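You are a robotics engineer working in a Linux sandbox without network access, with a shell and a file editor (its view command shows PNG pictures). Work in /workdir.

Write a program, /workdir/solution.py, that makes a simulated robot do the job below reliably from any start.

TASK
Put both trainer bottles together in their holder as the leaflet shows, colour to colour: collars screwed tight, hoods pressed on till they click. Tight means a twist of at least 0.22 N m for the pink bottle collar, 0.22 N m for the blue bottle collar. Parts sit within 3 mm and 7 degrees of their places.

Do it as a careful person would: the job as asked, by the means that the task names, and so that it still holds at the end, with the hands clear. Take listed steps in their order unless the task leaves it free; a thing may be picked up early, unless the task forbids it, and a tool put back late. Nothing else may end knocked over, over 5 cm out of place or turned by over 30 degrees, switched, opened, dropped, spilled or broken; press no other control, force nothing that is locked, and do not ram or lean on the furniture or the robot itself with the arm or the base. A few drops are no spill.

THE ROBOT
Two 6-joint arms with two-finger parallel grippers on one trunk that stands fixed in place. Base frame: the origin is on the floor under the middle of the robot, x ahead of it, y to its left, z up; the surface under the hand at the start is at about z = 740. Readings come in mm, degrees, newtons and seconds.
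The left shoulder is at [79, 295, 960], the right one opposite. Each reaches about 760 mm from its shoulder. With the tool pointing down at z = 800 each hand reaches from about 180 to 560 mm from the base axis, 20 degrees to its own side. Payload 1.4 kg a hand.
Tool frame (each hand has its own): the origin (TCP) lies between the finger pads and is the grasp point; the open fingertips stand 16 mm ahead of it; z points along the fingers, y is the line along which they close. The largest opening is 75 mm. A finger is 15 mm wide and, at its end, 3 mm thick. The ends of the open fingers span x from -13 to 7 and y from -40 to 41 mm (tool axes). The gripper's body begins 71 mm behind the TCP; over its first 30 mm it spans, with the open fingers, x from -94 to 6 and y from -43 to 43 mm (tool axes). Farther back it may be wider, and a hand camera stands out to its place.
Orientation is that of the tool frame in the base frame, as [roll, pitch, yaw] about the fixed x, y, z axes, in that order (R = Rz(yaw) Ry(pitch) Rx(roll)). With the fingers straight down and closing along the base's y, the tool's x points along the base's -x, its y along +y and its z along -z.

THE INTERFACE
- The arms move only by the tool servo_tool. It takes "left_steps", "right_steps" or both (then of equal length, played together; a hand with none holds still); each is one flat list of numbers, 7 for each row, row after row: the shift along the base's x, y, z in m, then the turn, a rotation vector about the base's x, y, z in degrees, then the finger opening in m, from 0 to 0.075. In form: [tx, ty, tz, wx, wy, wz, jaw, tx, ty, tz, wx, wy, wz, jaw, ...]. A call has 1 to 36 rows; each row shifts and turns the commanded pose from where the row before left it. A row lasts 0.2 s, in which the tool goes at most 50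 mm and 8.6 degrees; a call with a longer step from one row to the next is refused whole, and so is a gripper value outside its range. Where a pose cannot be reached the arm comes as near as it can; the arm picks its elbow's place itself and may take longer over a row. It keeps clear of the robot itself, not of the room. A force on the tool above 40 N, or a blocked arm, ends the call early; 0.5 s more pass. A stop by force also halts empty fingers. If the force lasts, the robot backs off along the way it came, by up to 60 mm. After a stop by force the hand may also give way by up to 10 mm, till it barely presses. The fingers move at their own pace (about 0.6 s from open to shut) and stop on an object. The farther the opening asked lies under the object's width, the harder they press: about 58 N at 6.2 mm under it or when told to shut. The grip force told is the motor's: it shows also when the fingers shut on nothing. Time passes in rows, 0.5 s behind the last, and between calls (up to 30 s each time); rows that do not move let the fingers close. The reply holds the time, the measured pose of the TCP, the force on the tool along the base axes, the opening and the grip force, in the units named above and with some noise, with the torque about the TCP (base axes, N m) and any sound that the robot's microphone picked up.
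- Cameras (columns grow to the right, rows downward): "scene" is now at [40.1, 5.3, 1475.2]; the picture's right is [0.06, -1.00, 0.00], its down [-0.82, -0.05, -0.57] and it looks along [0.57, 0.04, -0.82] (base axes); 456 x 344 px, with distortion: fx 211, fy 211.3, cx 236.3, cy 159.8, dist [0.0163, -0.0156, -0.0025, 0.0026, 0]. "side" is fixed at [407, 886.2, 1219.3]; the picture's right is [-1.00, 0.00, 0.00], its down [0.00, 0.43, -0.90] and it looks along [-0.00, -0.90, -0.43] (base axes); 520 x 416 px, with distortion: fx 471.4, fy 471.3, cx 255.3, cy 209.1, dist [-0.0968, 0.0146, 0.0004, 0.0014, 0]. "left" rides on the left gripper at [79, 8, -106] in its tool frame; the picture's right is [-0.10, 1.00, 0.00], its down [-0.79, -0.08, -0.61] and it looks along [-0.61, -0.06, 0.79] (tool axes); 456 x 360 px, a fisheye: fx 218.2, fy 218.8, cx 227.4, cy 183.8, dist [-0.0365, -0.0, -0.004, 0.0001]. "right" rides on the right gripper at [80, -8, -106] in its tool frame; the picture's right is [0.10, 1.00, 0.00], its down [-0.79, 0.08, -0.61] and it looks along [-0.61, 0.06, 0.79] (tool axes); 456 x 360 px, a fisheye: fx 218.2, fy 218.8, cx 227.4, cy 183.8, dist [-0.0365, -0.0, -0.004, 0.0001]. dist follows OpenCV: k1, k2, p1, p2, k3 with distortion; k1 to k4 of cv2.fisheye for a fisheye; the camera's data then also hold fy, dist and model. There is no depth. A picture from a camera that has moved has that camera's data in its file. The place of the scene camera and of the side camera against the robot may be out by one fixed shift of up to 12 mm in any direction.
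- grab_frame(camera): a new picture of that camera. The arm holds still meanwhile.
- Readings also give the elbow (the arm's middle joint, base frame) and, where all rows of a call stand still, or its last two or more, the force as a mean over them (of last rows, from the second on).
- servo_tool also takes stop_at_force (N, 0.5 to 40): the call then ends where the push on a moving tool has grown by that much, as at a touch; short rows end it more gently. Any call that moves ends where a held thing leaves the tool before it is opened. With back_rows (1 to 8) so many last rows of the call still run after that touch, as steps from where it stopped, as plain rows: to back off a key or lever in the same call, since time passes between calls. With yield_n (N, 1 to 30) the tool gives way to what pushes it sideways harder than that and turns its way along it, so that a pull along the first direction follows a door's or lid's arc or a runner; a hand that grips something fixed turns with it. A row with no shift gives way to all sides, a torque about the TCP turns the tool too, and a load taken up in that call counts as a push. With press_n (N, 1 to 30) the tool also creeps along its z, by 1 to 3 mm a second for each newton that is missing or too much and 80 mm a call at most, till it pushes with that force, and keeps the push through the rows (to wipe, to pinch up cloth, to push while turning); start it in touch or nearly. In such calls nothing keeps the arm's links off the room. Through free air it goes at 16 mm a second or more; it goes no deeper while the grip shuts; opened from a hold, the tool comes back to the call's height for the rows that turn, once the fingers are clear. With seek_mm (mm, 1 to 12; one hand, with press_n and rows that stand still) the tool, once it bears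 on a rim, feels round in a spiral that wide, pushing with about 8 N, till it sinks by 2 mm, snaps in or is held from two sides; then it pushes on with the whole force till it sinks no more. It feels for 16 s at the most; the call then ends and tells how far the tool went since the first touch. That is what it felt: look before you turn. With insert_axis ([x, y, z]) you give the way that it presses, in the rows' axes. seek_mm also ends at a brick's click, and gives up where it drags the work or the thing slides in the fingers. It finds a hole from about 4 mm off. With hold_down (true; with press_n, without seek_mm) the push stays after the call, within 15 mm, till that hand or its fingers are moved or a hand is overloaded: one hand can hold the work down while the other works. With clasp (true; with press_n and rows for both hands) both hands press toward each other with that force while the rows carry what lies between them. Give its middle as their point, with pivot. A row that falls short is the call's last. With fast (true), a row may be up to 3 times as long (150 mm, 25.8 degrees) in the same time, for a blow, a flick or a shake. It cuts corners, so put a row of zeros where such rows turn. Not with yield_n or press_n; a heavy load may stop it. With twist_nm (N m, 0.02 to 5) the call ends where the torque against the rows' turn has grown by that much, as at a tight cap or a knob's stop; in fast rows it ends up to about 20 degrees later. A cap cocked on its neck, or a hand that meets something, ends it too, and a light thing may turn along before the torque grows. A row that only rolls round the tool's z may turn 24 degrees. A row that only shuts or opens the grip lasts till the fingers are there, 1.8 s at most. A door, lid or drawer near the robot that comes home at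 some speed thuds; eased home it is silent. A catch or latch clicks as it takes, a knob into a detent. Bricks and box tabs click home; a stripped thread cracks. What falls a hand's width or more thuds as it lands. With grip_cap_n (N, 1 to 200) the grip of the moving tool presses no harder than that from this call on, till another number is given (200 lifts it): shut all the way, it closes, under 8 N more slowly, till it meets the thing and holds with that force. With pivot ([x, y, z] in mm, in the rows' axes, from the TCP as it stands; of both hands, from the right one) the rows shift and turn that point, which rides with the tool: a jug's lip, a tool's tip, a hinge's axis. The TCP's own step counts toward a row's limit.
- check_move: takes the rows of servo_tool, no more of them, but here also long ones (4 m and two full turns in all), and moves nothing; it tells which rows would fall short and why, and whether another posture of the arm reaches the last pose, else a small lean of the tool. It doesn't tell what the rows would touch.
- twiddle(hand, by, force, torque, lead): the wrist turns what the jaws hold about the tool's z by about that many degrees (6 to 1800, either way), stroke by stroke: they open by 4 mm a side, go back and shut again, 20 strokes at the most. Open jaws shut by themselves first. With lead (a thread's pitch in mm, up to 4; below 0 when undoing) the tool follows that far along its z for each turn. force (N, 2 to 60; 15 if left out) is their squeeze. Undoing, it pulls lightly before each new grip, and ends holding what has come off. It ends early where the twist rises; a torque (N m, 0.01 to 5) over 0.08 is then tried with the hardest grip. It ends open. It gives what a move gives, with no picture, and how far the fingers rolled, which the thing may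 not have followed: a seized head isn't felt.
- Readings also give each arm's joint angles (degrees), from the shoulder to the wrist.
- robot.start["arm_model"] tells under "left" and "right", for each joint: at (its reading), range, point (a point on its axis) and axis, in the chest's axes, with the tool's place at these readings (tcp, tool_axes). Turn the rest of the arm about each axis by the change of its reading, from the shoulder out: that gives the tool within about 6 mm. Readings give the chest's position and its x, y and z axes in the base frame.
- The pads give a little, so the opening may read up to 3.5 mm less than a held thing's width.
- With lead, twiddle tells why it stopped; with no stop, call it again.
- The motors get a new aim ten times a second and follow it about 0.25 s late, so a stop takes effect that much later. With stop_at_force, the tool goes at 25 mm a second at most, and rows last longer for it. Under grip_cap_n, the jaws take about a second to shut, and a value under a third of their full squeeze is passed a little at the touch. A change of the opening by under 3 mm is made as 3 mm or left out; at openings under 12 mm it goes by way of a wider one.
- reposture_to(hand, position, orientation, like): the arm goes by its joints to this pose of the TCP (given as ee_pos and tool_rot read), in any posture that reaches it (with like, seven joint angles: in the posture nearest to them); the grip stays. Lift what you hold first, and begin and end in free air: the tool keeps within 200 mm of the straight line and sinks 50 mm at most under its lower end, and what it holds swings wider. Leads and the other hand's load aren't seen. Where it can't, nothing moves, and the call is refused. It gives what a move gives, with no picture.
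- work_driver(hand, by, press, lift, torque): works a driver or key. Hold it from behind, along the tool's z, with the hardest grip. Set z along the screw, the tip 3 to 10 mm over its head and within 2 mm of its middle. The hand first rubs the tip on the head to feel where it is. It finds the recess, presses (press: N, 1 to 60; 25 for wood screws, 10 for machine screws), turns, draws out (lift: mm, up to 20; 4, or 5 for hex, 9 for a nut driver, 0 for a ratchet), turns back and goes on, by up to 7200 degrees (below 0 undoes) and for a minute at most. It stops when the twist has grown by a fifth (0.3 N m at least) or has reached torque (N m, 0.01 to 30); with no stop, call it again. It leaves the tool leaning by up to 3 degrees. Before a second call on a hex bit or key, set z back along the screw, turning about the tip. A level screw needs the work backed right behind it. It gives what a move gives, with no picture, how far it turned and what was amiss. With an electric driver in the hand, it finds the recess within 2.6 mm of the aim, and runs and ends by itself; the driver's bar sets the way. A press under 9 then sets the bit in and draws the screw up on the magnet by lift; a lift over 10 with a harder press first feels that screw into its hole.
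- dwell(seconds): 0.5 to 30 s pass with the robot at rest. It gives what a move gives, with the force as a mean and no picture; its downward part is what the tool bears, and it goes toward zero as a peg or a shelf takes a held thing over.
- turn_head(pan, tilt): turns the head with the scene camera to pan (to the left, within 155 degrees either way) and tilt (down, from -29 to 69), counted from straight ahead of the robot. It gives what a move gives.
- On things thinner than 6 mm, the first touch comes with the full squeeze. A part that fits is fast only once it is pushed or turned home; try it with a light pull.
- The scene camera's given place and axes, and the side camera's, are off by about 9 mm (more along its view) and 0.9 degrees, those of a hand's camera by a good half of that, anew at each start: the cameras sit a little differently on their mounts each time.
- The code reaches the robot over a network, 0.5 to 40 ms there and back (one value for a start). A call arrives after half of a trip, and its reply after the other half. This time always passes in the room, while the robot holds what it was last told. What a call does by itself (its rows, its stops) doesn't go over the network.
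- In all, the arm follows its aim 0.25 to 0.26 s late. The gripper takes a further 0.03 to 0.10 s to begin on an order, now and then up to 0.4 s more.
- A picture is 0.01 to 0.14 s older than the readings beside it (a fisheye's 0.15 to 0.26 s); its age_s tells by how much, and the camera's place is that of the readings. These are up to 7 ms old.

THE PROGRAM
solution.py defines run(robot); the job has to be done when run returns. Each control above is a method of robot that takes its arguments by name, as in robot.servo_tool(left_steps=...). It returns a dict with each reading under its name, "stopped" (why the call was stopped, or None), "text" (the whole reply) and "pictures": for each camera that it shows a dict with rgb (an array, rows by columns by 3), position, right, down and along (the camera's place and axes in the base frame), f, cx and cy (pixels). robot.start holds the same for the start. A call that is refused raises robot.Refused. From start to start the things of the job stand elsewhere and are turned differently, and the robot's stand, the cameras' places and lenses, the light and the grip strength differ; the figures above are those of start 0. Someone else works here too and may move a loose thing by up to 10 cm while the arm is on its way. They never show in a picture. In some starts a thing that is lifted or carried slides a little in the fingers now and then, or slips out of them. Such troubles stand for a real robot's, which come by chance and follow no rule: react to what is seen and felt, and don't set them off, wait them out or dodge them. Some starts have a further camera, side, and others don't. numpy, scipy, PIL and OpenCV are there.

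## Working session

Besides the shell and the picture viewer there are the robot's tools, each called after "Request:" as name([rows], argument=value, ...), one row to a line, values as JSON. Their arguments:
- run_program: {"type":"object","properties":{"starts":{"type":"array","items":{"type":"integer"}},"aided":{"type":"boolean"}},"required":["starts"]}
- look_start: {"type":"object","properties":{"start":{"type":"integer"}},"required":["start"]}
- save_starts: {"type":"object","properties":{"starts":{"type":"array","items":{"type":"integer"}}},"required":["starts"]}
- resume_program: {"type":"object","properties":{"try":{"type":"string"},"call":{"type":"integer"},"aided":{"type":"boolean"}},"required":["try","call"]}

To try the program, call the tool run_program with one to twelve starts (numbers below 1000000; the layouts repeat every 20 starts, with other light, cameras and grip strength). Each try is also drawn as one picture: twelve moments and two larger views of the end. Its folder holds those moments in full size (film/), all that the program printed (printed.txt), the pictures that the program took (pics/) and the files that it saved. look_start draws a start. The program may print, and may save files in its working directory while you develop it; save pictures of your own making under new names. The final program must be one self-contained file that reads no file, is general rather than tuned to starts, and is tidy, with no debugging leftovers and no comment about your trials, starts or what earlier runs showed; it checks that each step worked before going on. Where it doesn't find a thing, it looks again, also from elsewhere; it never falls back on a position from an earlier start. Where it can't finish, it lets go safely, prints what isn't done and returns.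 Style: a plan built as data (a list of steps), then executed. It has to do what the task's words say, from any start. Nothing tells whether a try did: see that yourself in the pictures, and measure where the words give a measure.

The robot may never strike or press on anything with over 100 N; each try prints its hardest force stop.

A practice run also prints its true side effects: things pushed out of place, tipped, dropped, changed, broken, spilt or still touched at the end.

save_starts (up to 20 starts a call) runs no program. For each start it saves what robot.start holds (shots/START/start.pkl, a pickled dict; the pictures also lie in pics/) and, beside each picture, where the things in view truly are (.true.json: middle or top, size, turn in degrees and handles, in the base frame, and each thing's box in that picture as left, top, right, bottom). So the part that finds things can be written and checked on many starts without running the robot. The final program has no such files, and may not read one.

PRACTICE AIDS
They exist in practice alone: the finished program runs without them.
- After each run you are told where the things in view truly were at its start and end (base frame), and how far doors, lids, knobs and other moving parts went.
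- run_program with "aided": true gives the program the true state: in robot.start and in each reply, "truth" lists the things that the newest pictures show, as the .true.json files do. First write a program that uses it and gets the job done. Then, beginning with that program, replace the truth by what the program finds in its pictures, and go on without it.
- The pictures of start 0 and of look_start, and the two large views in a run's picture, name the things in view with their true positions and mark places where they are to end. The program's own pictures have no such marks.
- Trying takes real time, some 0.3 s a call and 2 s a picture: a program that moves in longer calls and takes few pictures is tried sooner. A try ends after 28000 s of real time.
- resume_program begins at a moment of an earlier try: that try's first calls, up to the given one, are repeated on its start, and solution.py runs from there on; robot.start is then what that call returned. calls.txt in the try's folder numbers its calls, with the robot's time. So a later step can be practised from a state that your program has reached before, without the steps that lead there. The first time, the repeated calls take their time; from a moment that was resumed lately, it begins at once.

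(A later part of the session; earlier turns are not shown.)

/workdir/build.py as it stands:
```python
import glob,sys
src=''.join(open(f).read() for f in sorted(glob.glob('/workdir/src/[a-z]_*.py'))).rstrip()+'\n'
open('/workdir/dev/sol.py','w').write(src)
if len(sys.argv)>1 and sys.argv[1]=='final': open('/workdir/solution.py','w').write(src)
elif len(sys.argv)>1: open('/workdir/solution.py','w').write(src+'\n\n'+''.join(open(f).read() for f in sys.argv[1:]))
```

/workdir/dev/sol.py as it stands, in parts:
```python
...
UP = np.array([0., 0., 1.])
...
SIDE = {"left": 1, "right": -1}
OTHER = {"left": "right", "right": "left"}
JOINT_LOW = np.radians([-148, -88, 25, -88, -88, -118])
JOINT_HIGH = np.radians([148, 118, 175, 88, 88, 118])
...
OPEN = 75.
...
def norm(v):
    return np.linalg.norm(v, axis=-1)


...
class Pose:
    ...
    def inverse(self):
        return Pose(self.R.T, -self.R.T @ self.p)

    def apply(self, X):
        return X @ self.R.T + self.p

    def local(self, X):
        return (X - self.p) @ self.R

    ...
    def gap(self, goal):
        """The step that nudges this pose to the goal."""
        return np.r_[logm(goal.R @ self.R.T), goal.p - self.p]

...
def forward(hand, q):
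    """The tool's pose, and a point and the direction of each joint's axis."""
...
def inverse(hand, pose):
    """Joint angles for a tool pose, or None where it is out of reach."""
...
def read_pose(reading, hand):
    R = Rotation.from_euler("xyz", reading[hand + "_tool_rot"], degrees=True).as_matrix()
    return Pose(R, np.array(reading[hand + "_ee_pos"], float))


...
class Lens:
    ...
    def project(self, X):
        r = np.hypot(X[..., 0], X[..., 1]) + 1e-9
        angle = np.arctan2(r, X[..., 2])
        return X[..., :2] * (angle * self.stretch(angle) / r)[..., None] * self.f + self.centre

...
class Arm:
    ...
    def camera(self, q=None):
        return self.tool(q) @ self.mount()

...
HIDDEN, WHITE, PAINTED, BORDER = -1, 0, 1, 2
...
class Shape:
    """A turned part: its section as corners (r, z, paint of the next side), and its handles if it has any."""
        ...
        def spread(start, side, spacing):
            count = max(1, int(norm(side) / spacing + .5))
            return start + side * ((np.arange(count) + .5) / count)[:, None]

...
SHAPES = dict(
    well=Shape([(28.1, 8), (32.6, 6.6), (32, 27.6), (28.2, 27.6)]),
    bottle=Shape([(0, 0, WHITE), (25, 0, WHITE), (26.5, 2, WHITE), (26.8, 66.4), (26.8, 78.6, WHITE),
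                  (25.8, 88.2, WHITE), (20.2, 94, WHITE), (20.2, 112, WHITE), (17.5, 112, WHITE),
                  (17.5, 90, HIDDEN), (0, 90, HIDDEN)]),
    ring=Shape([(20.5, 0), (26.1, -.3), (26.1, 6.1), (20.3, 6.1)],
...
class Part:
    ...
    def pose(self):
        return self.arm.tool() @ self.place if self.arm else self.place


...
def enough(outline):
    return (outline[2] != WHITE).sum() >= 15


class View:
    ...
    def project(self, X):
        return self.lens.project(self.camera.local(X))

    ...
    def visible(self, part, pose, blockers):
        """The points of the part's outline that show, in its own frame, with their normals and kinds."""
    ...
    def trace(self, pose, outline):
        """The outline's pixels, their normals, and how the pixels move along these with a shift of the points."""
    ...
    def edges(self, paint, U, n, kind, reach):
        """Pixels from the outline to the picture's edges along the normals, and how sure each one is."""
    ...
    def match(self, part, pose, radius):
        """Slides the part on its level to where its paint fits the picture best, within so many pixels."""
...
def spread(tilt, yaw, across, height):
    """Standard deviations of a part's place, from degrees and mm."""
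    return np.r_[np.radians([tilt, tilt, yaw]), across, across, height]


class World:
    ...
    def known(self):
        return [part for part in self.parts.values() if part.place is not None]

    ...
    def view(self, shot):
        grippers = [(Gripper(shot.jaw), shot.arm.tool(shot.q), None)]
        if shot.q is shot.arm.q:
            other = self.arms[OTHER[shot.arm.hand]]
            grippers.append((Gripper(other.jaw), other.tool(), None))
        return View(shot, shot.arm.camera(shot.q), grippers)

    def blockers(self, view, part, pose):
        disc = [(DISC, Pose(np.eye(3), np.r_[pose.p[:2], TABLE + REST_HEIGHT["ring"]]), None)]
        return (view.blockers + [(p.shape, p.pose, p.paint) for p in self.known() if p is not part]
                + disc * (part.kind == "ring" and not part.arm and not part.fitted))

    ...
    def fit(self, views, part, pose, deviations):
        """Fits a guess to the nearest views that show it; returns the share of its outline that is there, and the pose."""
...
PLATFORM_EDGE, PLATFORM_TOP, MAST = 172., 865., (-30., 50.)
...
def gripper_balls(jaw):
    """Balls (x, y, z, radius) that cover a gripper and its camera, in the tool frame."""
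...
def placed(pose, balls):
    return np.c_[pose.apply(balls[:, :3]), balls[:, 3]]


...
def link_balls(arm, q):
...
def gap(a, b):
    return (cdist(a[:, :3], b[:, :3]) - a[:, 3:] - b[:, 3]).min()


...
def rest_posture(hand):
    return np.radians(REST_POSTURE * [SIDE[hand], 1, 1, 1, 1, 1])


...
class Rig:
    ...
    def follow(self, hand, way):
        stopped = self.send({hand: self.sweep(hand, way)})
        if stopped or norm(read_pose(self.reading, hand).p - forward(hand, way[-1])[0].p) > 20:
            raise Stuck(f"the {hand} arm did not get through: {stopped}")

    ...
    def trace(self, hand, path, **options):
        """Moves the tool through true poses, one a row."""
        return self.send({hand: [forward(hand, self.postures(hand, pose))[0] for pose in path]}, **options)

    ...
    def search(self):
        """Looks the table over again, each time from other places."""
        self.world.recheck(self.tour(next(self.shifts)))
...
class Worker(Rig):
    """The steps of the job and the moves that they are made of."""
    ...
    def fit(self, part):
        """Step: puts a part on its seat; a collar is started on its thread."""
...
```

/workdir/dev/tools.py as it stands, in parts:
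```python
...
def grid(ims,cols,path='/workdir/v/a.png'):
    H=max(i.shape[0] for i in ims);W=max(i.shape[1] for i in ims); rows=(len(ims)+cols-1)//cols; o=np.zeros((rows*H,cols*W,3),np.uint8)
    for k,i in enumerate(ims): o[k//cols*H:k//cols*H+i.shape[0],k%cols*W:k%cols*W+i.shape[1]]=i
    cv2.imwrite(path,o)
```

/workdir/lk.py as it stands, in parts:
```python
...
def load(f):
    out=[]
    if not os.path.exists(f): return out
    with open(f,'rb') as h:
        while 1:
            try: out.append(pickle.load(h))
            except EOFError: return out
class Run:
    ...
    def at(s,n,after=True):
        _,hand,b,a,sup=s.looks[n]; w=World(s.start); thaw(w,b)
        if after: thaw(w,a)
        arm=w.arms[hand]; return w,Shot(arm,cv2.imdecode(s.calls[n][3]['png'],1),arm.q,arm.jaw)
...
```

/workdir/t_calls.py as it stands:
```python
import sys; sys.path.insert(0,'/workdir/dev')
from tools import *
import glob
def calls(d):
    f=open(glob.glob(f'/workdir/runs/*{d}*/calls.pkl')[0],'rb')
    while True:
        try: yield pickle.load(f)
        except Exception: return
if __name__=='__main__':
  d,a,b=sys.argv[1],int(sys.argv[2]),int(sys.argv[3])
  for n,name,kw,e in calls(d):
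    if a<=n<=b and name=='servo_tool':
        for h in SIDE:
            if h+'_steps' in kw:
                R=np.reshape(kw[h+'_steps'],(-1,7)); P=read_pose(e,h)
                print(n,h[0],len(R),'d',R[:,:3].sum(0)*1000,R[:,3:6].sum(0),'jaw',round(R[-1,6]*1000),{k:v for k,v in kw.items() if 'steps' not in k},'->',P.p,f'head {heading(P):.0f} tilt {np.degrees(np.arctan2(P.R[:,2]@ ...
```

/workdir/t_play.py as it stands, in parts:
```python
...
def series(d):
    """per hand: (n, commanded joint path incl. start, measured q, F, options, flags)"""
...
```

```bash
cd /workdir; python3 t_play.py 013_start69 right 196 262; sed -n '/fit blue ring call 183/,/FAIL/p' runs/013_start69/out.txt | grep -E "held|STOP" | grep -v " l " | sed 's/.*look \([0-9]*\) .*| held/\1/' | cut -c1-150 | head -40
```

```text
198 30 cmd [ 14.22  26.75 -44.01  -9.30 -94.71 -77.12] moved [ 14.30  26.49 -44.68  -8.53 -93.67 -77.63] lag [ -0.13  -0.32   1.05  -1.30  -0.66   0.80] 
201 2 cmd [ -0.09   0.45   1.50  -2.69  -0.48   1.18] moved [  0.02   0.16   1.36  -1.95  -0.26   0.76] lag [ -0.23  -0.03   1.19  -2.04  -0.88   1.21] 
204 2 cmd [  0.01   0.92   0.36  -1.26   0.16   0.31] moved [ -0.08   0.81   1.17  -1.72  -0.05   0.02] lag [ -0.14   0.09   0.38  -1.59  -0.67   1.50] 
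207 2 cmd [  0.01   0.01  -0.24  -0.05   0.09   0.40] moved [  0.05   0.37  -1.08   0.19  -0.01   0.34] lag [ -0.18  -0.28   1.21  -1.83  -0.57   1.56] 
210 2 cmd [ -0.04  -0.20   0.43  -0.01   0.07   0.12] moved [ -0.08   0.12  -0.31   0.23  -0.17   0.32] lag [ -0.14  -0.60   1.95  -2.07  -0.33   1.35] 
213 2 cmd [ -0.00  -0.20   0.34   0.06   0.18  -0.18] moved [ -0.01  -0.03   0.46  -0.05  -0.04  -0.05] lag [ -0.14  -0.77   1.82  -1.96  -0.11   1.22] 
216 1 cmd [  0.01   0.31   0.17  -0.45   0.03  -0.10] moved [  0.12   0.29   0.40  -1.54   0.03  -0.13] lag [ -0.25  -0.76   1.59  -0.87  -0.11   1.26] !
219 2 cmd [ -0.15  -0.72   0.22   0.88   0.08   0.35] moved [ -0.11  -0.75   0.72   0.68   0.17   0.10] lag [ -0.30  -0.73   1.09  -0.66  -0.20   1.51] 
222 2 cmd [ -0.12  -0.03  -0.24  -0.10  -0.19   0.25] moved [ -0.09   0.11  -0.97   1.20   0.03   0.13] lag [ -0.33  -0.88   1.82  -1.95  -0.41   1.63] 
225 2 cmd [ -0.11  -0.09   0.53  -1.06  -0.25   0.12] moved [ -0.18  -0.24   0.87  -0.78  -0.22   0.03] lag [ -0.26  -0.73   1.48  -2.23  -0.44   1.72] 
228 2 cmd [ -0.03   0.05   0.18  -0.67  -0.09   0.08] moved [ -0.05   0.11  -0.27  -0.43  -0.12   0.31] lag [ -0.25  -0.80   1.93  -2.47  -0.41   1.48] 
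231 1 cmd [  0.00   0.50   0.52  -0.82   0.05  -0.08] moved [  0.04   0.42   0.56  -1.46  -0.03   0.02] lag [ -0.29  -0.72   1.89  -1.83  -0.33   1.38] !
234 2 cmd [  0.07  -0.34  -0.79   1.81   0.26  -0.30] moved [ -0.05  -0.21  -0.56   1.73   0.01  -0.07] lag [ -0.17  -0.85   1.66  -1.76  -0.08   1.16] 
237 2 cmd [ -0.00  -0.13  -0.11  -0.11   0.03  -0.16] moved [  0.06   0.06  -0.32   0.39   0.03  -0.18] lag [ -0.23  -1.04   1.87  -2.26  -0.08   1.18] 
240 2 cmd [ -0.06  -0.13   0.41  -0.77  -0.06   0.06] moved [ -0.03  -0.02  -0.06  -0.06   0.04   0.06] lag [ -0.26  -1.14   2.33  -2.97  -0.18   1.18] 
243 2 cmd [ -0.06  -0.06   0.26  -0.52  -0.14   0.05] moved [ -0.06  -0.32   1.05  -1.13   0.07   0.07] lag [ -0.26  -0.88   1.54  -2.36  -0.39   1.16] 
246 1 cmd [ -0.01   0.76   0.44  -1.05  -0.06   0.02] moved [  0.05   0.75   1.23  -5.07  -0.31  -0.02] lag [ -0.31  -0.87   0.76   1.66  -0.14   1.19] !
249 2 cmd [ -0.46  -1.96   3.67  -2.61  -1.39   2.22] moved [ -0.55  -1.60   3.30  -1.78  -1.17   1.92] lag [ -0.22  -1.22   1.13   0.82  -0.37   1.50] 
252 2 cmd [  0.03  -0.57   1.40  -2.08  -0.38   0.59] moved [  0.06  -0.63   1.55  -1.58  -0.01   0.40] lag [ -0.25  -1.17   0.98   0.32  -0.73   1.69] 
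255 2 cmd [ -0.04   0.12   0.38  -1.23  -0.37   0.33] moved [ -0.05   0.09  -0.62   0.10  -0.59   0.26] lag [ -0.24  -1.14   1.98  -1.01  -0.52   1.76] 
258 1 cmd [ -0.01   0.63   0.51  -1.08   0.06   0.00] moved [  0.05   1.05   2.06  -7.05  -0.07   0.28] lag [ -0.30  -1.56   0.43   4.96  -0.39   1.48] !
262 3 cmd [  0.63   0.15 -10.92  18.78   2.24  -2.88] moved [  0.57  -0.40  -9.05  18.12   1.82  -2.83] lag [ -0.24  -1.02  -1.44   5.62   0.04   1.43] 
195 ring 0.91 in [ 3.2  0.5 11.4] lean 1.6 off [   7.  -405.9   36.2] true [   4. -406.] z[817.0, 881.0] t1
199 ring 0.95 in [ 3.2  0.5 11.3] lean 1.3 off [ 0.7 -1.  41.4] true [ 0. -1.] z[822.0, 887.0] t1
200 ring 0.94 in [ 3.3  0.5 11.2] lean 1.3 off [ 0.5 -0.9 41.6] true [ 0. -1.] z[822.0, 887.0] t1
202 ring 0.93 in [ 3.4  0.5 11.1] lean 0.6 off [-0.7  0.2 36.1] true [-1.  0.] z[817.0, 882.0] t1
205 ring 0.89 in [ 3.6  0.5 10.8] lean 0.6 off [-0.8 -1.1 24.3] true [-2.  0.] z[805.0, 869.0] t0
208 ring 0.92 in [ 3.6  0.5 10.8] lean 0.4 off [ 0.6  1.2 26.8] true [0. 2.] z[807.0, 872.0] t1
211 ring 0.89 in [ 3.5  0.5 10.8] lean 0.1 off [ 0.4  0.8 26.8] true [-1.  2.] z[807.0, 872.0] t1
214 ring 0.89 in [ 3.6  0.5 10.8] lean 0.3 off [-1.3  0.4 23.7] true [-2.  1.] z[804.0, 868.0] t1
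   STOP 216 stopped in row 3 (right hand): the force on the tool changed by as much as was asked; the commanded pose now lies on the row's line, as fa
218 ring 0.93 in [ 3.8  0.4 10.2] lean 0.6 off [ 0.5  2.5 22. ] true [-1.  2.] z[802.0, 867.0] t1
220 ring 0.96 in [ 3.8  0.4 10.3] lean 0.4 off [-1.6 -0.4 23. ] true [-3.  0.] z[804.0, 867.0] t0
223 ring 0.90 in [ 3.8  0.4 10.4] lean 0.8 off [-1.3 -0.8 25. ] true [-3.  0.] z[806.0, 870.0] t1
226 ring 0.92 in [ 3.8  0.4 10.5] lean 0.7 off [-1.3 -1.6 24.4] true [-2.  0.] z[804.0, 869.0] t1
229 ring 0.85 in [ 3.8  0.4 10.6] lean 0.2 off [-0.1 -0.1 26.1] true [-1.  0.] z[807.0, 871.0] t1
   STOP 231 stopped in row 4 (right hand): the force on the tool changed by as much as was asked; the commanded pose now lies on the row's line, as fa
233 ring 0.93 in [ 3.7  0.4 10.3] lean 0.6 off [ 0.8  0.6 22. ] true [-1.  1.] z[802.0, 868.0] t1
235 ring 0.91 in [ 3.7  0.4 10.4] lean 0.5 off [-1.2 -1.1 23.1] true [-2.  0.] z[803.0, 868.0] t1
238 ring 0.93 in [ 3.7  0.4 10.6] lean 0.6 off [-1.7 -0.1 23.2] true [-2.  0.] z[803.0, 868.0] t1
241 ring 0.92 in [ 3.8  0.4 10.6] lean 0.6 off [-1.  -0.4 23.9] true [-2.  0.] z[804.0, 869.0] t1
244 ring 0.92 in [ 3.8  0.4 10.6] lean 0.3 off [-1.1 -0.7 23.1] true [-2.  0.] z[804.0, 868.0] t1
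   STOP 246 stopped in row 6 (right hand): the force on the tool changed by as much as was asked; the commanded pose now lies on the row's line, as fa
248 ring 0.89 in [3.7 0.5 9.7] lean 2.3 off [ 4.8  3.7 21.3] true [2. 0.] z[801.0, 868.0] t3
250 ring 0.82 in [3.7 0.5 9.8] lean 1.0 off [ 1.2 -2.5 22.2] true [-1. -1.] z[801.0, 868.0] t2
253 ring 0.86 in [ 3.7  0.5 10.1] lean 0.9 off [-0.2 -2.6 22.3] true [-2. -2.] z[802.0, 868.0] t2
256 ring 0.84 in [ 3.7  0.5 10.1] lean 0.6 off [-0.1 -0.3 26.6] true [-1.  0.] z[807.0, 872.0] t1
   STOP 258 stopped in row 7 (right hand): the force on the tool changed by as much as was asked; the commanded pose now lies on the row's line, as fa
260 ring 0.73 in [3.6 0.5 9.2] lean 3.0 off [ 5.7  3.7 21.8] true [2. 0.] z[800.0, 869.0] t4
```

```bash
cd /workdir; cat > t_drift.py <<'E'
from t_calls import *
np.set_printoptions(precision=2,formatter={'float':lambda x:'%5.2f'%x})
rows=[]
for d in ('013_start62','013_start69','013_start64','013_start71'):
    last={}; first=True
    for n,name,kw,e in calls(d):
        if name=='grab_frame' and first: print(list(e.keys())); first=False
        if name!='servo_tool': continue
        for h in SIDE:
            P=read_pose(e,h); q=inverse(h,P)
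            if q is None: continue
            still = h+'_steps' not in kw or abs(np.reshape(kw[h+'_steps'],(-1,7))[:,:6]).max()<1e-9
            if still and h in last and last[h][2] is not None and h+'_steps' not in kw:
                rows.append((last[h][2],e['time_s']-last[h][3],*(P.p-last[h][0].p),*np.degrees(q-last[h][1])))
            size=None
            if not still: size=norm(np.reshape(kw[h+'_steps'],(-1,7))[:,:3].sum(0))*1000
            elif h in last and h+'_steps' not in kw: size=-1
            last[h]=P,q,size,e['time_s']
r=np.array(rows)
for lo,hi in ((-2,-.5),(0,6),(6,30),(30,2000)):
    k=(r[:,0]>lo)&(r[:,0]<=hi); print(lo,hi,k.sum(),'rms drift',np.sqrt((r[k,2:]**2).mean(0)),'max',abs(r[k,2:5]).max(0) if k.any() else '')
E
python3 t_drift.py
```

```text
['stopped', 'taken', 'truth', 'png']
['stopped', 'taken', 'truth', 'png']
['stopped', 'taken', 'truth', 'png']
['stopped', 'taken', 'truth', 'png']
-2 -0.5 637 rms drift [ 0.12  0.06  0.08  0.01  0.04  0.08  0.09  0.03  0.13] max [ 1.70  0.40  0.50]
0 6 1 rms drift [ 0.20  0.10  0.10  0.04  0.01  0.00  0.07  0.10  0.06] max [ 0.20  0.10  0.10]
6 30 3 rms drift [ 0.51  0.25  0.93  0.01  0.04  0.21  0.10  0.02  0.03] max [ 0.60  0.30  1.30]
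30 2000 128 rms drift [ 0.18  0.15  0.23  0.02  0.05  0.09  0.08  0.04  0.04] max [ 0.80  1.10  0.90]
```

```bash
cd /workdir; cat > t_ins.py <<'E'
import glob,re,sys
for f in sorted(glob.glob('runs/01[3-9]_*/out.txt')+glob.glob('runs/00[78]_*/out.txt')):
    txt=open(f).read()
    for blk in re.split(r'(?====== )',txt):
        m=re.match(r'===== fit (\w+) (\w+) call (\d+)',blk)
        if not m or m.group(2)!=sys.argv[1]: continue
        seq=[]
        for l in blk.split('\n'):
            k=re.search(r'look (\d+) (\w) .*held (\w+) ([-\d.]+) .*lean ([\d.]+) off \[([^\]]*)\]',l)
            if k:
                o=[float(v) for v in k.group(6).split()]
                if abs(o[0])+abs(o[1])<15:
                    if seq and seq[-1][0]==int(k.group(1))-1: seq.pop()
                    seq.append((int(k.group(1)),o))
            elif 'STOP' in l: seq.append((0,None))
        print(f[5:16],m.group(1)[0],' '.join('STOP' if o is None else f'({o[0]:.1f},{o[1]:.1f},{o[2]:.0f})' for _,o in seq[-9:]),'FAIL' if 'FAIL' in blk else '') if len(seq)>2 else 0
E
for k in ring collar hood teat; do echo $k; python3 t_ins.py $k; done
```

```text
ring
013_start62 p (-0.9,3.6,42) (-1.6,2.3,33) (-1.0,1.3,23) (-0.1,0.3,27) (0.0,0.7,6) 
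013_start62 b (-1.8,-1.4,40) (-0.5,-0.4,38) (-1.1,-0.6,24) (-1.3,-0.8,26) (2.1,1.4,31) (-0.6,-0.5,25) STOP (0.1,0.0,7) 
013_start63 p (-1.1,1.1,41) (-1.3,-1.5,34) (-1.2,-0.4,26) (-0.6,0.1,25) (-0.6,0.1,5) 
013_start64 p (1.7,1.1,41) (0.7,-0.1,34) (0.1,0.4,27) (0.6,0.1,5) 
013_start68 p (0.5,-0.7,42) (-0.9,0.6,34) (-0.2,-0.1,27) (-0.3,-0.3,7) 
013_start69 p STOP (-2.6,-1.7,40) (-1.4,-1.0,35) (-0.9,0.9,26) (-0.6,0.9,25) (0.1,0.3,24) (0.4,0.8,7) 
013_start69 b (-1.0,-0.3,24) (-1.1,-0.5,23) STOP (4.8,3.7,21) (1.1,-2.0,22) (-0.2,-2.4,22) (-0.0,-0.3,26) STOP (5.7,4.3,22) FAIL
013_start69 b (-1.5,-0.9,39) (-0.7,0.2,34) (-1.6,-0.4,25) (0.1,-0.1,26) (-0.7,-1.0,5) 
collar
013_start62 p (-2.1,-1.1,21) (-1.1,-0.6,24) (-0.7,-0.5,24) (-0.7,-0.9,24) STOP (0.7,0.4,21) (0.7,-0.3,22) STOP (0.1,-0.2,6) 
013_start62 b (0.4,0.4,23) STOP (0.7,-0.1,20) (-0.5,-1.4,25) (-2.3,-0.2,22) (-1.0,0.1,24) (0.3,-0.7,26) STOP (-0.3,-0.4,8) 
hood
013_start62 p (0.1,-1.9,21) (-1.5,-0.6,9) (-2.1,-0.0,8) (0.1,-0.8,10) (0.3,-0.8,10) STOP (0.7,-1.3,11) (-0.2,0.4,10) (-0.1,0.1,1) 
teat
013_start62 p (-0.4,0.3,32) (-3.3,4.3,13) (1.8,0.5,10) (1.6,0.1,10) (0.4,1.0,12) (0.4,0.9,10) STOP (0.7,-0.2,1) 
013_start62 b (-2.3,-1.1,26) (-2.0,-1.0,17) (-0.3,0.2,9) (2.3,1.2,8) (-2.2,-2.4,2) (0.9,-1.1,10) (-0.4,-1.4,8) (-0.2,-0.5,8) (-0.5,-0.7,1) 
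```

```bash
cd /workdir; cat > t_ar.py <<'E'
from t_play import *
import os
D=[]
for d in [f'013_start{k}' for k in range(60,72)]:
    S=series(d)
    for h in SIDE:
        hist=[]
        for n,Q,q,F,odd,clean,g,saf in S[h]:
            lag=Q[-1]-q; cmd=Q[-1]-Q[0]
            if odd: hist=[]; continue
            if abs(cmd).max()<1e-6: 
                continue
            hist.append((lag,cmd,q,F,Q,g,saf,n))
            if len(hist)>=3 and g<25: D.append((d,h,hist[-3:]))
pickle.dump(D,open('/tmp/ar.pkl','wb')); print(len(D))
E
python3 t_ar.py; cat > t_ar2.py <<'E'
from t_calls import *
np.set_printoptions(precision=2,formatter={'float':lambda x:'%5.2f'%x})
D=pickle.load(open('/tmp/ar.pkl','rb'))
def jac(h,q):
    t,p,a=forward(h,np.radians(q)); return np.cross(a,t.p-p).T*np.pi/180
size=np.array([norm(forward(h,np.radians(H[2][4][-1]))[0].p-forward(h,np.radians(H[2][4][0]))[0].p) for d,h,H in D])
for lo,hi in ((0,4),(4,14),(14,50),(50,1000)):
    E=[x for x,s in zip(D,size) if lo<s<=hi and abs(x[2][2][0]).max()<4 and abs(x[2][2][3][2])<6]
    J=np.array([jac(h,H[2][2]) for d,h,H in E]); y=np.array([H[2][0] for d,h,H in E]); l1=np.array([H[1][0] for d,h,H in E]); l2=np.array([H[0][0] for d,h,H in E])
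    c=np.array([H[2][1] for d,h,H in E]); c1=np.array([H[1][1] for d,h,H in E]); cl=np.array([H[2][4][-1]-H[2][4][max(0,len(H[2][4])-4)] for d,h,H in E])
    rms=lambda r:np.sqrt((np.einsum('nij,nj->ni',J,r)**2).mean(0))
    print(lo,hi,len(E),'none',rms(y),'prev',rms(y-l1),'.85',rms(y-.85*l1),'avg',rms(y-.6*l1-.35*l2))
    res=np.zeros_like(y)
    for j in range(6):
        X=np.c_[l1[:,j],l2[:,j],np.tanh(c[:,j]/1),np.tanh(c1[:,j]/1),np.tanh(c[:,j]/5),np.ones(len(y))]
        b=np.linalg.lstsq(X,y[:,j],rcond=None)[0]; res[:,j]=y[:,j]-X@b; print('    j',j,b,'sd',y[:,j].std().round(2),res[:,j].std().round(2))
    print('   fit',rms(res))
E
python3 t_ar2.py
```

```text
1361
0 4 239 none [ 2.25  1.89  2.26] prev [ 0.85  0.71  1.37] .85 [ 0.86  0.70  1.31] avg [ 0.86  0.91  1.44]
    j 0 [ 0.90  0.05  0.29 -0.03 -0.49 -0.01] sd 0.26 0.09
    j 1 [ 0.89 -0.02  0.18 -0.09  0.44 -0.04] sd 0.49 0.18
    j 2 [ 0.75  0.10  0.08 -0.05  0.11  0.04] sd 0.76 0.36
    j 3 [ 0.81  0.07  0.47 -0.14 -0.50 -0.06] sd 0.91 0.36
    j 4 [ 0.90  0.05  0.49 -0.17 -0.19 -0.01] sd 0.6 0.17
    j 5 [ 0.78  0.12  0.56 -0.12 -0.09  0.01] sd 0.62 0.15
   fit [ 0.72  0.65  1.02]
4 14 104 none [ 1.85  1.80  1.96] prev [ 1.14  1.03  2.32] .85 [ 1.02  0.98  2.14] avg [ 1.06  0.92  2.19]
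    j 0 [ 0.95  0.03 -0.06  0.02  0.18 -0.01] sd 0.27 0.09
    j 1 [ 0.75 -0.07  0.30 -0.10  0.03 -0.03] sd 0.48 0.21
    j 2 [ 0.74 -0.00  0.34 -0.16 -0.46  0.01] sd 0.74 0.44
    j 3 [ 0.76  0.05  0.53 -0.20 -0.75 -0.13] sd 0.78 0.41
    j 4 [ 0.79 -0.08  0.30 -0.01  0.32  0.02] sd 0.54 0.24
    j 5 [ 0.58  0.20  0.32  0.06  0.43  0.04] sd 0.55 0.24
   fit [ 0.95  0.79  1.42]
14 50 189 none [ 1.98  1.71  2.10] prev [ 1.18  0.99  2.41] .85 [ 1.07  0.97  2.23] avg [ 1.09  1.03  2.02]
    j 0 [ 0.78  0.07  0.05 -0.02  0.20 -0.01] sd 0.22 0.12
    j 1 [ 0.65  0.13  0.30  0.04 -0.23 -0.12] sd 0.5 0.26
    j 2 [ 0.64  0.10 -0.48  0.06  0.87  0.01] sd 0.84 0.49
    j 3 [ 0.61  0.19 -0.62 -0.09  0.91 -0.11] sd 0.82 0.52
    j 4 [ 0.88 -0.11 -0.10 -0.14  1.81 -0.01] sd 0.62 0.28
    j 5 [ 0.85  0.03  0.67 -0.15 -0.39 -0.04] sd 0.59 0.29
   fit [ 1.09  1.06  1.48]
50 1000 799 none [ 2.14  2.30  1.90] prev [ 1.73  1.89  2.02] .85 [ 1.60  1.78  1.86] avg [ 1.64  1.75  1.75]
    j 0 [ 0.79  0.09 -0.00 -0.02  0.07 -0.01] sd 0.48 0.28
    j 1 [ 0.47 -0.16 -0.06 -0.15  0.15 -0.04] sd 0.51 0.45
    j 2 [ 0.45  0.01 -0.65 -0.11  0.71 -0.08] sd 0.72 0.63
    j 3 [ 0.49  0.13 -0.16 -0.07  0.40 -0.00] sd 0.76 0.58
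    j 4 [ 0.77 -0.34  0.17 -0.29  0.18  0.05] sd 0.61 0.42
    j 5 [ 0.61  0.16  0.21 -0.19  0.13  0.06] sd 0.56 0.31
   fit [ 1.47  1.42  1.51]
```

```bash
cd /workdir; sed -n '/fit blue straw call 347/,$p' runs/013_start69/out.txt | grep -E "held|FAIL|STOP|fingers" | sed 's/look \([0-9]*\) \(.\) .*| held/\1 \2/' | cut -c1-170 | head -24; python3 lk.py 013_start69:356 013_start69:361 013_start69:366 013_start69:367 2>&1 | tail -1
```

```text
   fingers right 0 12 n355 z 846.1 lag [-1.1 -0.1  1.1] [-0.1 -0.  -0.1] F [0.4, 0.0, -0.4] T [-0.01, -0.03, 0.02] w 12.9 g 13.0
  357 r straw 0.74 in [86.5  0.1 54.2] lean 1.7 off [ -75.5 -450.5   41.1] true [ -77. -450.] z[815.0, 913.0] t1
  359 l straw -1.00 in [86.5  0.1 54.2] lean 1.7 off [ -75.3 -450.9   41.3] true [ -76. -450.] z[815.0, 914.0] t1
  361 r straw 0.64 in [87.   0.1 53.3] lean 0.3 off [  1.7  -4.  104.3] true [ 0. -6.] z[879.0, 978.0] t2
  362 r straw 0.53 in [87.4  0.  52.8] lean 1.8 off [  1.5  -4.6 104.2] true [ 0. -6.] z[879.0, 978.0] t2
  364 r straw 0.57 in [87.6  0.1 52.5] lean 0.4 off [-0.6  0.9 91.4] true [-1.  1.] z[867.0, 965.0] t0
  365 l straw 0.61 in [87.3  0.1 52.9] lean 0.4 off [-0.5  1.4 91.5] true [-1.  1.] z[867.0, 965.0] t0
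  367 r straw 0.52 in [87.4  0.1 52.8] lean 0.6 off [-1.9 -0.  13.5] true [-2.  1.] z[788.0, 886.0] t0
  368 l straw 0.59 in [87.3  0.1 53.1] lean 0.6 off [-1.7  0.3 13.4] true [-2.  1.] z[788.0, 886.0] t0
  369 r straw 0.51 in [87.2  0.  53.1] lean 0.6 off [-1.8  0.3 13.1] true [-2.  1.] z[788.0, 886.0] t0
  372 r straw 0.47 in [86.7  1.4 53.5] lean 1.0 off [-3.   0.7  6.3] true [-2.  0.] z[781.0, 879.0] t1
  373 l straw 0.59 in [86.7  1.4 53.6] lean 1.1 off [-2.9  0.9  6.2] true [-2.  0.] z[780.0, 879.0] t1
  374 r straw 0.48 in [87.1  1.1 53.2] lean 1.7 off [-3.   0.   5.6] true [-2.  0.] z[780.0, 879.0] t1
  377 r straw 0.58 in [78.  -0.5 68.5] lean 0.1 off [0.5 2.1 3.9] true [-5. -6.] z[778.0, 878.0] t3
  378 l straw 0.02 in [78.  -0.5 68.5] lean 0.1 off [0.5 2.1 3.9] true [-5. -6.] z[778.0, 878.0] t3
  379 r straw 0.51 in [78.2  0.1 68. ] lean 0.3 off [-0.5  2.1  3.9] true [-5. -6.] z[778.0, 878.0] t3
  382 r straw 0.82 in [86.2  0.1 55. ] lean 0.6 off [-0.2 -3.6  1.8] true [-1. -2.] z[776.0, 876.0] t3
  383 l straw 0.36 in [86.1  0.  55.1] lean 0.7 off [-0.  -3.4  1.9] true [-1. -2.] z[776.0, 876.0] t3
  385 r straw 0.41 in [86.   0.1 55.2] lean 1.5 off [3.3 1.1 9.3] true [ 0. -3.] z[783.0, 884.0] t3
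  386 l straw 0.42 in [86.3  0.1 54.8] lean 1.5 off [3.  0.5 9.2] true [ 0. -3.] z[783.0, 884.0] t3
  387 r straw 0.47 in [86.3  0.1 54.5] lean 3.5 off [3.  0.5 9.4] true [ 0. -3.] z[783.0, 884.0] t3
  FAIL fit blue straw the blue straw has left the hand
  389 r straw 0.51 in [86.5 -0.  54.2] lean 2.8 off [3.  0.2 9.4] true [ 0. -3.] z[783.0, 884.0] t3
   fingers right 31.5 None n413 z 849.9 lag [2.1 0.4 2.1] [-0.6 -0.4  0.1] F [0.2, 0.9, 1.3] T [0.01, 0.07, -0.07] w 32.0 g 0.0
KeyError: 356
```

```bash
cd /workdir; python3 lk.py 013_start69:362 013_start69:365 013_start69:367 013_start69:368 2>&1 | tail -1
```

```text
(no output)
```

View /workdir/v/a.png

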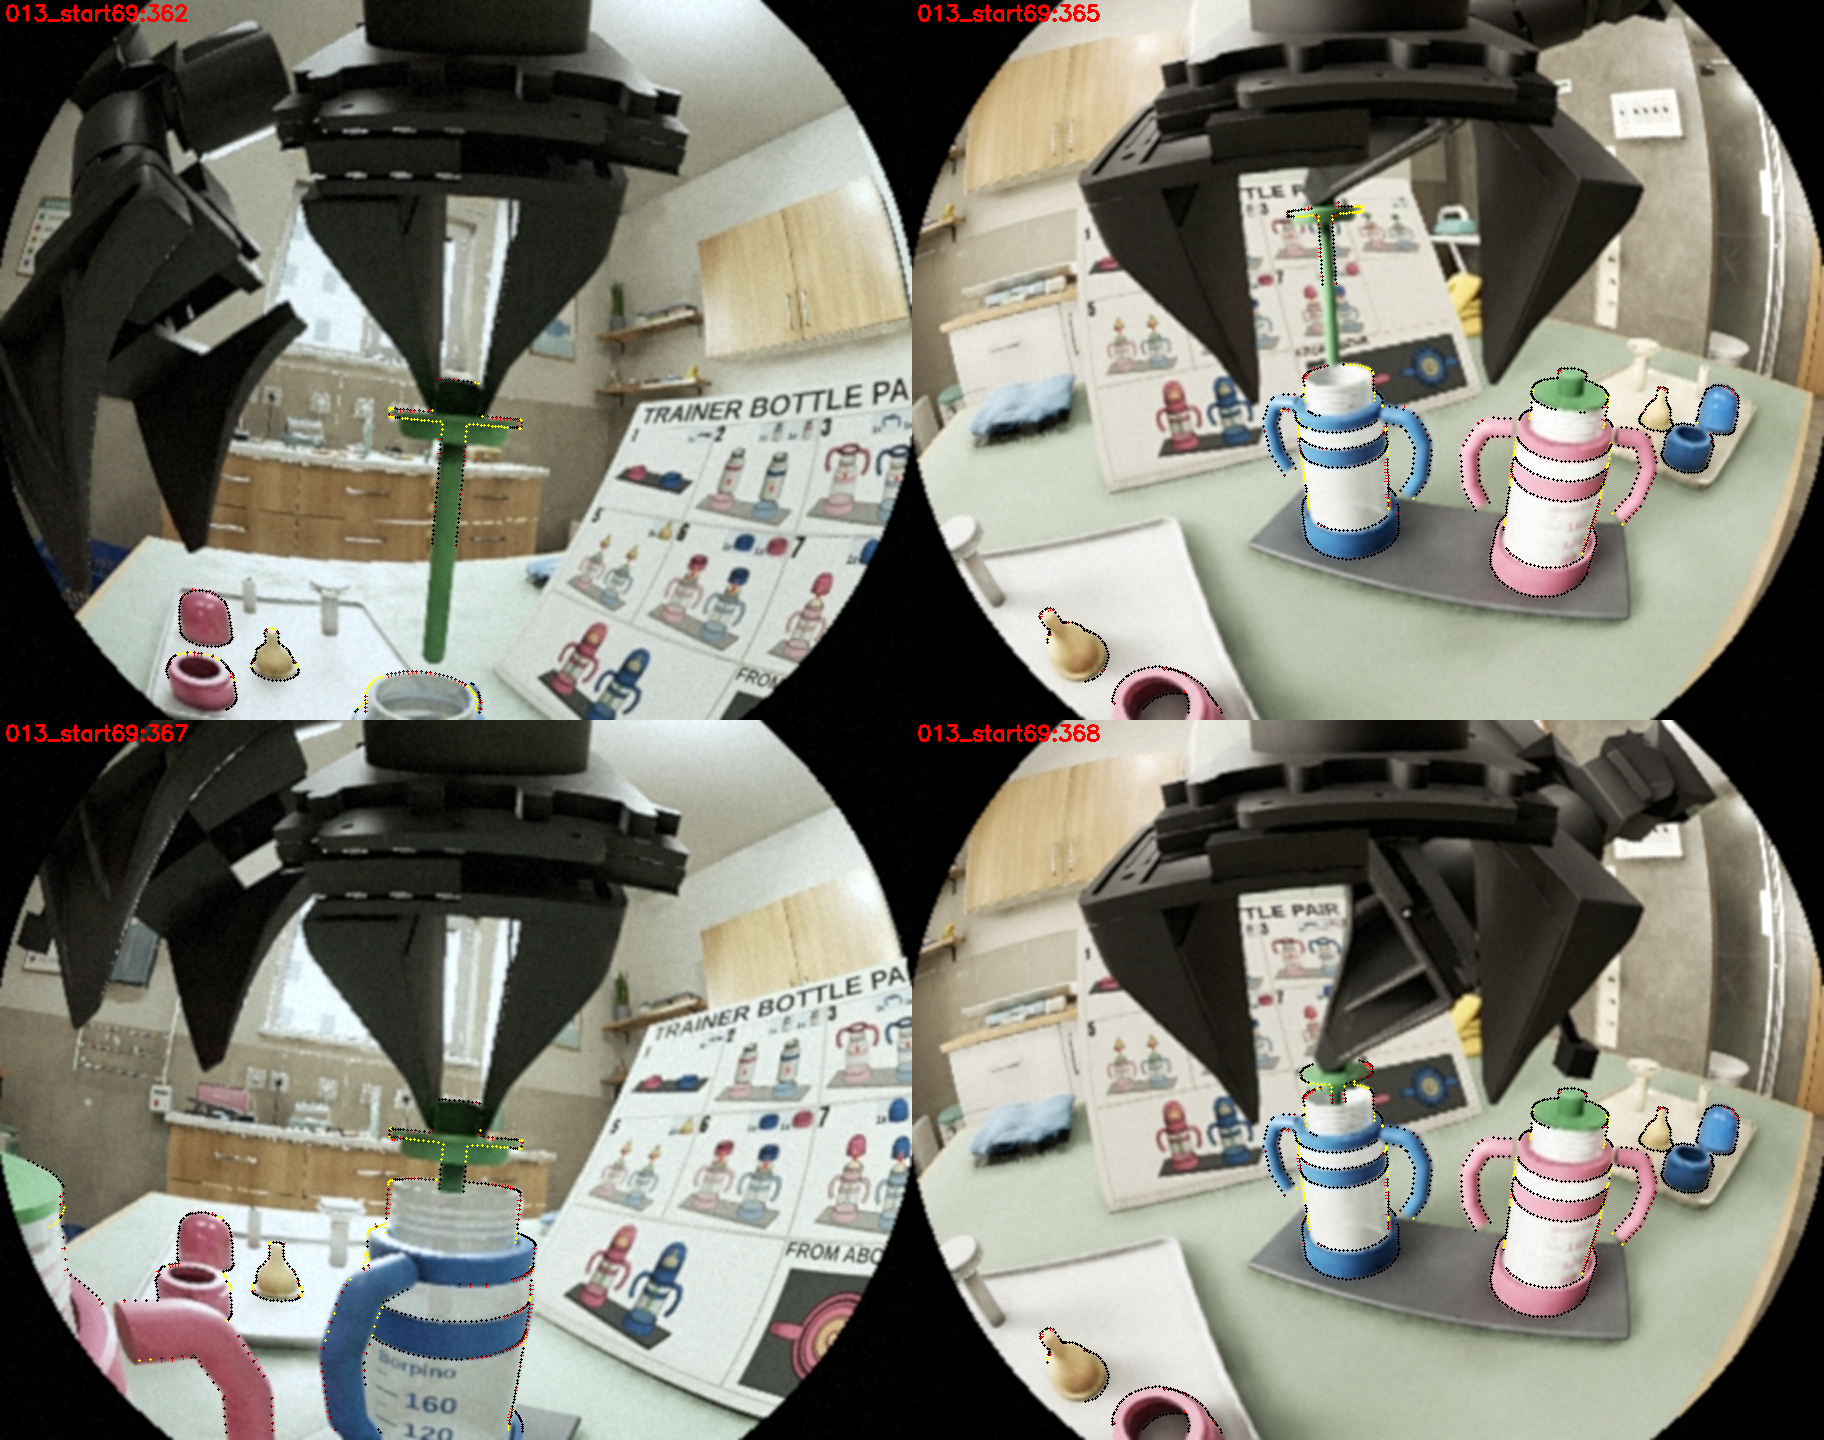

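```bash
cd /workdir; cat > t_z.py <<'E'
from lk import *
import sol
r=Run('/workdir/runs/013_start69'); ims=[]
for n in (357,362,365,368):
    w,s=r.at(n); p=[p for p in w.known() if p.arm][0]; v=w.view(s); c=v.project(p.pose.apply(UP*84)); K=12
    M=np.float32([[-K,0,300+K*c[0]],[0,-K,220+K*c[1]]]) if n!=0 else None
    im=cv2.warpAffine(s.rgb[:,:,::-1],M,(600,440),flags=cv2.INTER_CUBIC); im=np.clip(im*1.25,0,255).astype(np.uint8)
    a=np.linspace(0,2*np.pi,40)
    for rr,z,col in ((20.2,88,(0,0,255)),(20.2,85.6,(0,0,255)),(16.5,81.6,(255,0,255))):
        for u in v.project(p.pose.apply(np.c_[rr*np.cos(a),rr*np.sin(a),z+0*a])): cv2.circle(im,tuple(int(x) for x in M@np.r_[u,1]),1,col,-1)
    print(n,p.pose.local(v.camera.p)); ims.append(im)
grid(ims,2)
E
python3 t_z.py
```

```text
357 [-132.    41.5   81.1]
362 [-128.    40.    85.5]
365 [ 68.1 226.6  78.1]
368 [ 69.  227.  154.9]
```

View /workdir/v/a.png

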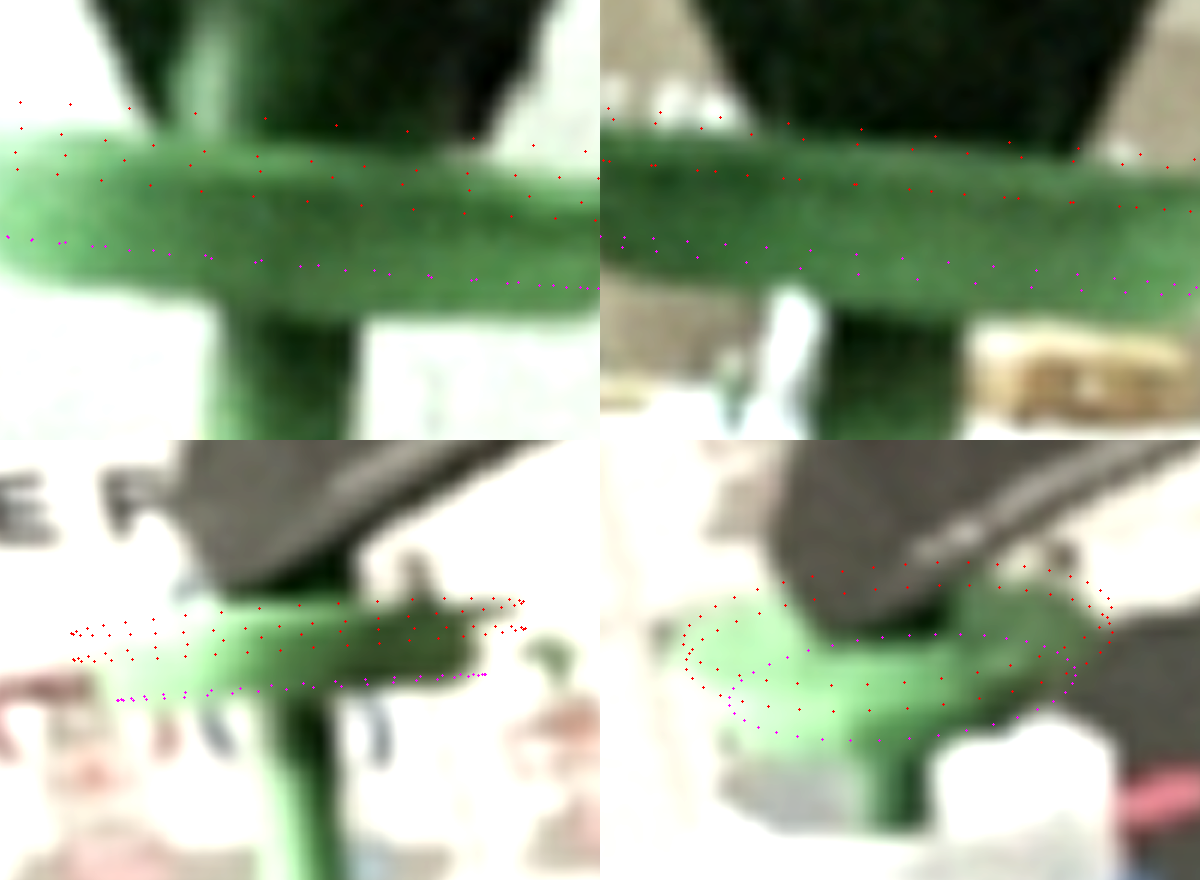

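```bash
cd /workdir; cat > t_z2.py <<'E'
from lk import *
import sol,glob
from sol import *
items=[]
for d in sorted(glob.glob('/workdir/runs/013_*')):
    r=Run(d)
    for n,l in r.looks.items():
        if any(k[1]=='straw' and v[1] and k in l[4] for k,v in l[2]['parts'].items()): items.append((r,n))
print(len(items))
W=[r.at(n) for r,n in items]
def score(sec):
    SHAPES['straw']=Shape(sec); out=[];res=[]
    for w,s in W:
        p=[p for p in w.known() if p.arm][0]; v=w.view(s); sh,pose=w.fit([v],p,p.pose,spread(2,2,1.5,1.5))
        o=v.visible(p,pose,w.blockers(v,p,pose))
        if not enough(o): continue
        U,nn,G=v.trace(pose,o); off,sure=v.edges(p.paint,U,nn,o[2],3); out.append(np.mean(np.minimum(1.5*sure,1)*(abs(off)<1.8))); res.append(np.sum(sure*np.minimum(off**2,2))/sure.sum())
    return np.round([np.mean(out),np.min(out),np.sqrt(np.mean(res))],3).tolist()
print('old',score([(0, 0, HIDDEN), (3.7, 0, HIDDEN), (3.7, 44, HIDDEN), (3.7, 46), (3.7, 85.6), (20.2, 85.6),(20.2, 88), (7.3, 88), (7.3, 98), (0, 98, HIDDEN)]))
for rp,zp,zf,zt,rf,top in ((17,80.5,85.6,88,20.2,98),(17,80,85.6,88,20.2,98),(17,81,85.6,88,20.2,98),(16.5,80.5,85.6,88,20.2,98),(17.4,80.5,85.6,88,20.2,98),(17,80,85.4,87.4,20.2,98),(17,80.5,86,88,20.2,98),(17,80,85.4,87.4,19.8,98),(17,79.5,85.4,87.4,20.2,98),(17,79.5,85,87,20.2,98)):
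    print(rp,zp,zf,zt,rf,top,score([(0, 0, HIDDEN), (3.7, 0, HIDDEN), (3.7, 44, HIDDEN), (3.7, 46), (3.7, zp),(rp,zp),(rp,zf), (rf, zf),(rf, zt), (7.3, zt), (7.3, top), (0, top, HIDDEN)]))
E
python3 t_z2.py; python3 t_ins.py straw
```

```text
73
old [0.72, 0.275, 0.635]
17 80.5 85.6 88 20.2 98 [0.845, 0.072, 0.61]
17 80 85.6 88 20.2 98 [0.837, 0.072, 0.635]
17 81 85.6 88 20.2 98 [0.847, 0.082, 0.606]
16.5 80.5 85.6 88 20.2 98 [0.845, 0.083, 0.571]
17.4 80.5 85.6 88 20.2 98 [0.831, 0.072, 0.649]
17 80 85.4 87.4 20.2 98 [0.85, 0.068, 0.604]
17 80.5 86 88 20.2 98 [0.846, 0.072, 0.617]
17 80 85.4 87.4 19.8 98 [0.853, 0.054, 0.654]
17 79.5 85.4 87.4 20.2 98 [0.842, 0.07, 0.627]
17 79.5 85 87 20.2 98 [0.839, 0.064, 0.619]
013_start62 p (0.4,1.7,105) (-3.4,5.4,84) (-0.7,1.9,86) (-2.5,2.2,12) (0.5,1.5,6) (0.4,0.7,5) (0.1,-0.3,1) 
013_start62 b (1.6,1.7,106) (-3.3,-1.9,88) (0.9,0.7,92) (-2.6,-1.5,13) (-0.7,-1.1,7) (-0.5,-1.1,5) (1.3,0.4,7) (-0.1,-0.9,4) (1.1,-0.1,4) 
013_start69 p (-1.5,-0.6,104) (-5.3,0.1,87) (-1.7,-1.6,90) (-7.0,0.4,13) (-3.8,-0.9,7) (-2.5,0.6,5) (-2.3,0.3,5) (-2.1,0.4,5) (-0.7,-0.0,2) 
013_start69 b (1.5,-4.6,104) (-0.5,1.4,92) (-1.8,0.3,13) (-3.0,0.0,6) (-0.5,2.1,4) (-0.0,-3.4,2) (3.0,0.5,9) (3.0,0.2,9) FAIL
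```

```bash
cd /workdir; sed -i 's/^for rp,zp,zf,zt,rf,top in .*/for rp,zp,zf,zt,rf,top in ((16.5,81,85.6,87.7,20.2,98),(16,81,85.6,87.7,20.2,98),(16.3,80.6,85.6,87.7,20.2,98),(16.3,80.6,85.6,87.7,20.6,98),(16.3,80.6,85.6,87.7,20.6,97),(16.3,80.6,85.6,87.7,20.6,99),(16.3,80.6,85.6,87.7,21,98)):/' t_z2.py; python3 t_z2.py; grep -h "^     T" runs/013_start62/out.txt | sed -n '5,9p' | cut -c1-250
```

```text
73
old [0.72, 0.275, 0.635]
16.5 81 85.6 87.7 20.2 98 [0.841, 0.076, 0.592]
16 81 85.6 87.7 20.2 98 [0.831, 0.104, 0.621]
16.3 80.6 85.6 87.7 20.2 98 [0.849, 0.08, 0.559]
16.3 80.6 85.6 87.7 20.6 98 [0.835, 0.067, 0.593]
16.3 80.6 85.6 87.7 20.6 97 [0.808, 0.067, 0.651]
16.3 80.6 85.6 87.7 20.6 99 [0.836, 0.089, 0.621]
16.3 80.6 85.6 87.7 21 98 [0.826, 0.128, 0.653]
     T  we [547.5 -56.6 754. ] y102 t0 bo [548. -57. 804.] y149 t0 ri [549. -57. 812.] y-77 t0 st [548. -56. 824.] y-140 t0
     T  we [520.5  70.6 754. ] y102 t0 bo [520.  70. 804.] y-69 t0 ri [520.  71. 812.] y-78 t0 st [520.  71. 824.] y-50 t0
     T  we [547.5 -56.6 754. ] y102 t0 bo [548. -57. 804.] y149 t0 ri [548. -56. 812.] y-77 t0 st [548. -56. 824.] y-140 t0 te [547. -56. 881.] y-116 t0
     T  we [520.5  70.6 754. ] y102 t0 bo [520.  70. 804.] y-69 t0 ri [520.  71. 812.] y-78 t0 st [520.  70. 824.] y-51 t0 te [519.  70. 881.] y-61 t0
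     T  we [549.6 -56.3 754. ] y103 t0 bo [548. -56. 804.] y86 t0 ri [549. -56. 812.] y-137 t0 st [548. -55. 824.] y155 t0 te [548. -55. 881.] y180 t0 co [548. -56. 863.] y-175 t0
```

```bash
cd /workdir; cat > dev/x6.py <<'E'
def run(robot):
    s=Worker(robot); rng=np.random.default_rng(int(os.getcwd()[-2:])); out=[]; t0=time.time()
    hand='right' if int(os.getcwd()[-2:])%2 else 'left'; o=OTHER[hand]
    far=rest_posture(o).copy(); far[0]*=3
    s.follow(o,[s.arms[o].q,far]); s.follow(hand,[s.arms[hand].q,rest_posture(hand)])
    arm=s.arms[hand]; body=gripper_balls(OPEN); q0=inverse(hand,s.aim[hand])
    while len(out)<170 and time.time()-t0<420:
        q=rng.uniform(JOINT_LOW+.05,JOINT_HIGH-.05); q[0]=rng.uniform(-1.6,1.6)
        t,pts,_=forward(hand,q); B=placed(t,body); L=link_balls(arm,q)
        if (B[:,2]-B[:,3]).min()<750 or t.p[2]>1150 or t.p[0]<120: continue
        own=gap(B,L[:5]); x,y,z,r=np.r_[B,L[-2:]].T; plat=(np.maximum(x-PLATFORM_EDGE,z-PLATFORM_TOP)-r).min()
        if not (own<30 if len(out)%3 else -40<plat<10): continue
        if min(own,plat)<-45: continue
        qs=[q0+(q-q0)*k for k in np.r_[np.linspace(0,.6,12)[1:],np.linspace(.6,1,26)[1:]]]
        poses=[s.aim[hand]]+[forward(hand,x)[0] for x in qs]
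        rows=[float(v) for a,b in zip(poses,poses[1:]) for g in [a.gap(b)] for v in (*g[3:]/1000,*np.degrees(g[:3]),.075)]
        t1=time.time()
        try: r=robot.check_move(**{hand+'_steps':rows})
        except robot.Refused as e: r=dict(text='REFUSED '+str(e))
        out.append((hand,qs,{k:v for k,v in r.items() if k!='pictures'},time.time()-t1)); pickle.dump(out,open('checks.pkl','wb'))
    print(len(out),time.time()-t0)
E
python3 build.py dev/hooks.py dev/x6.py
```

```text
(no output)
```

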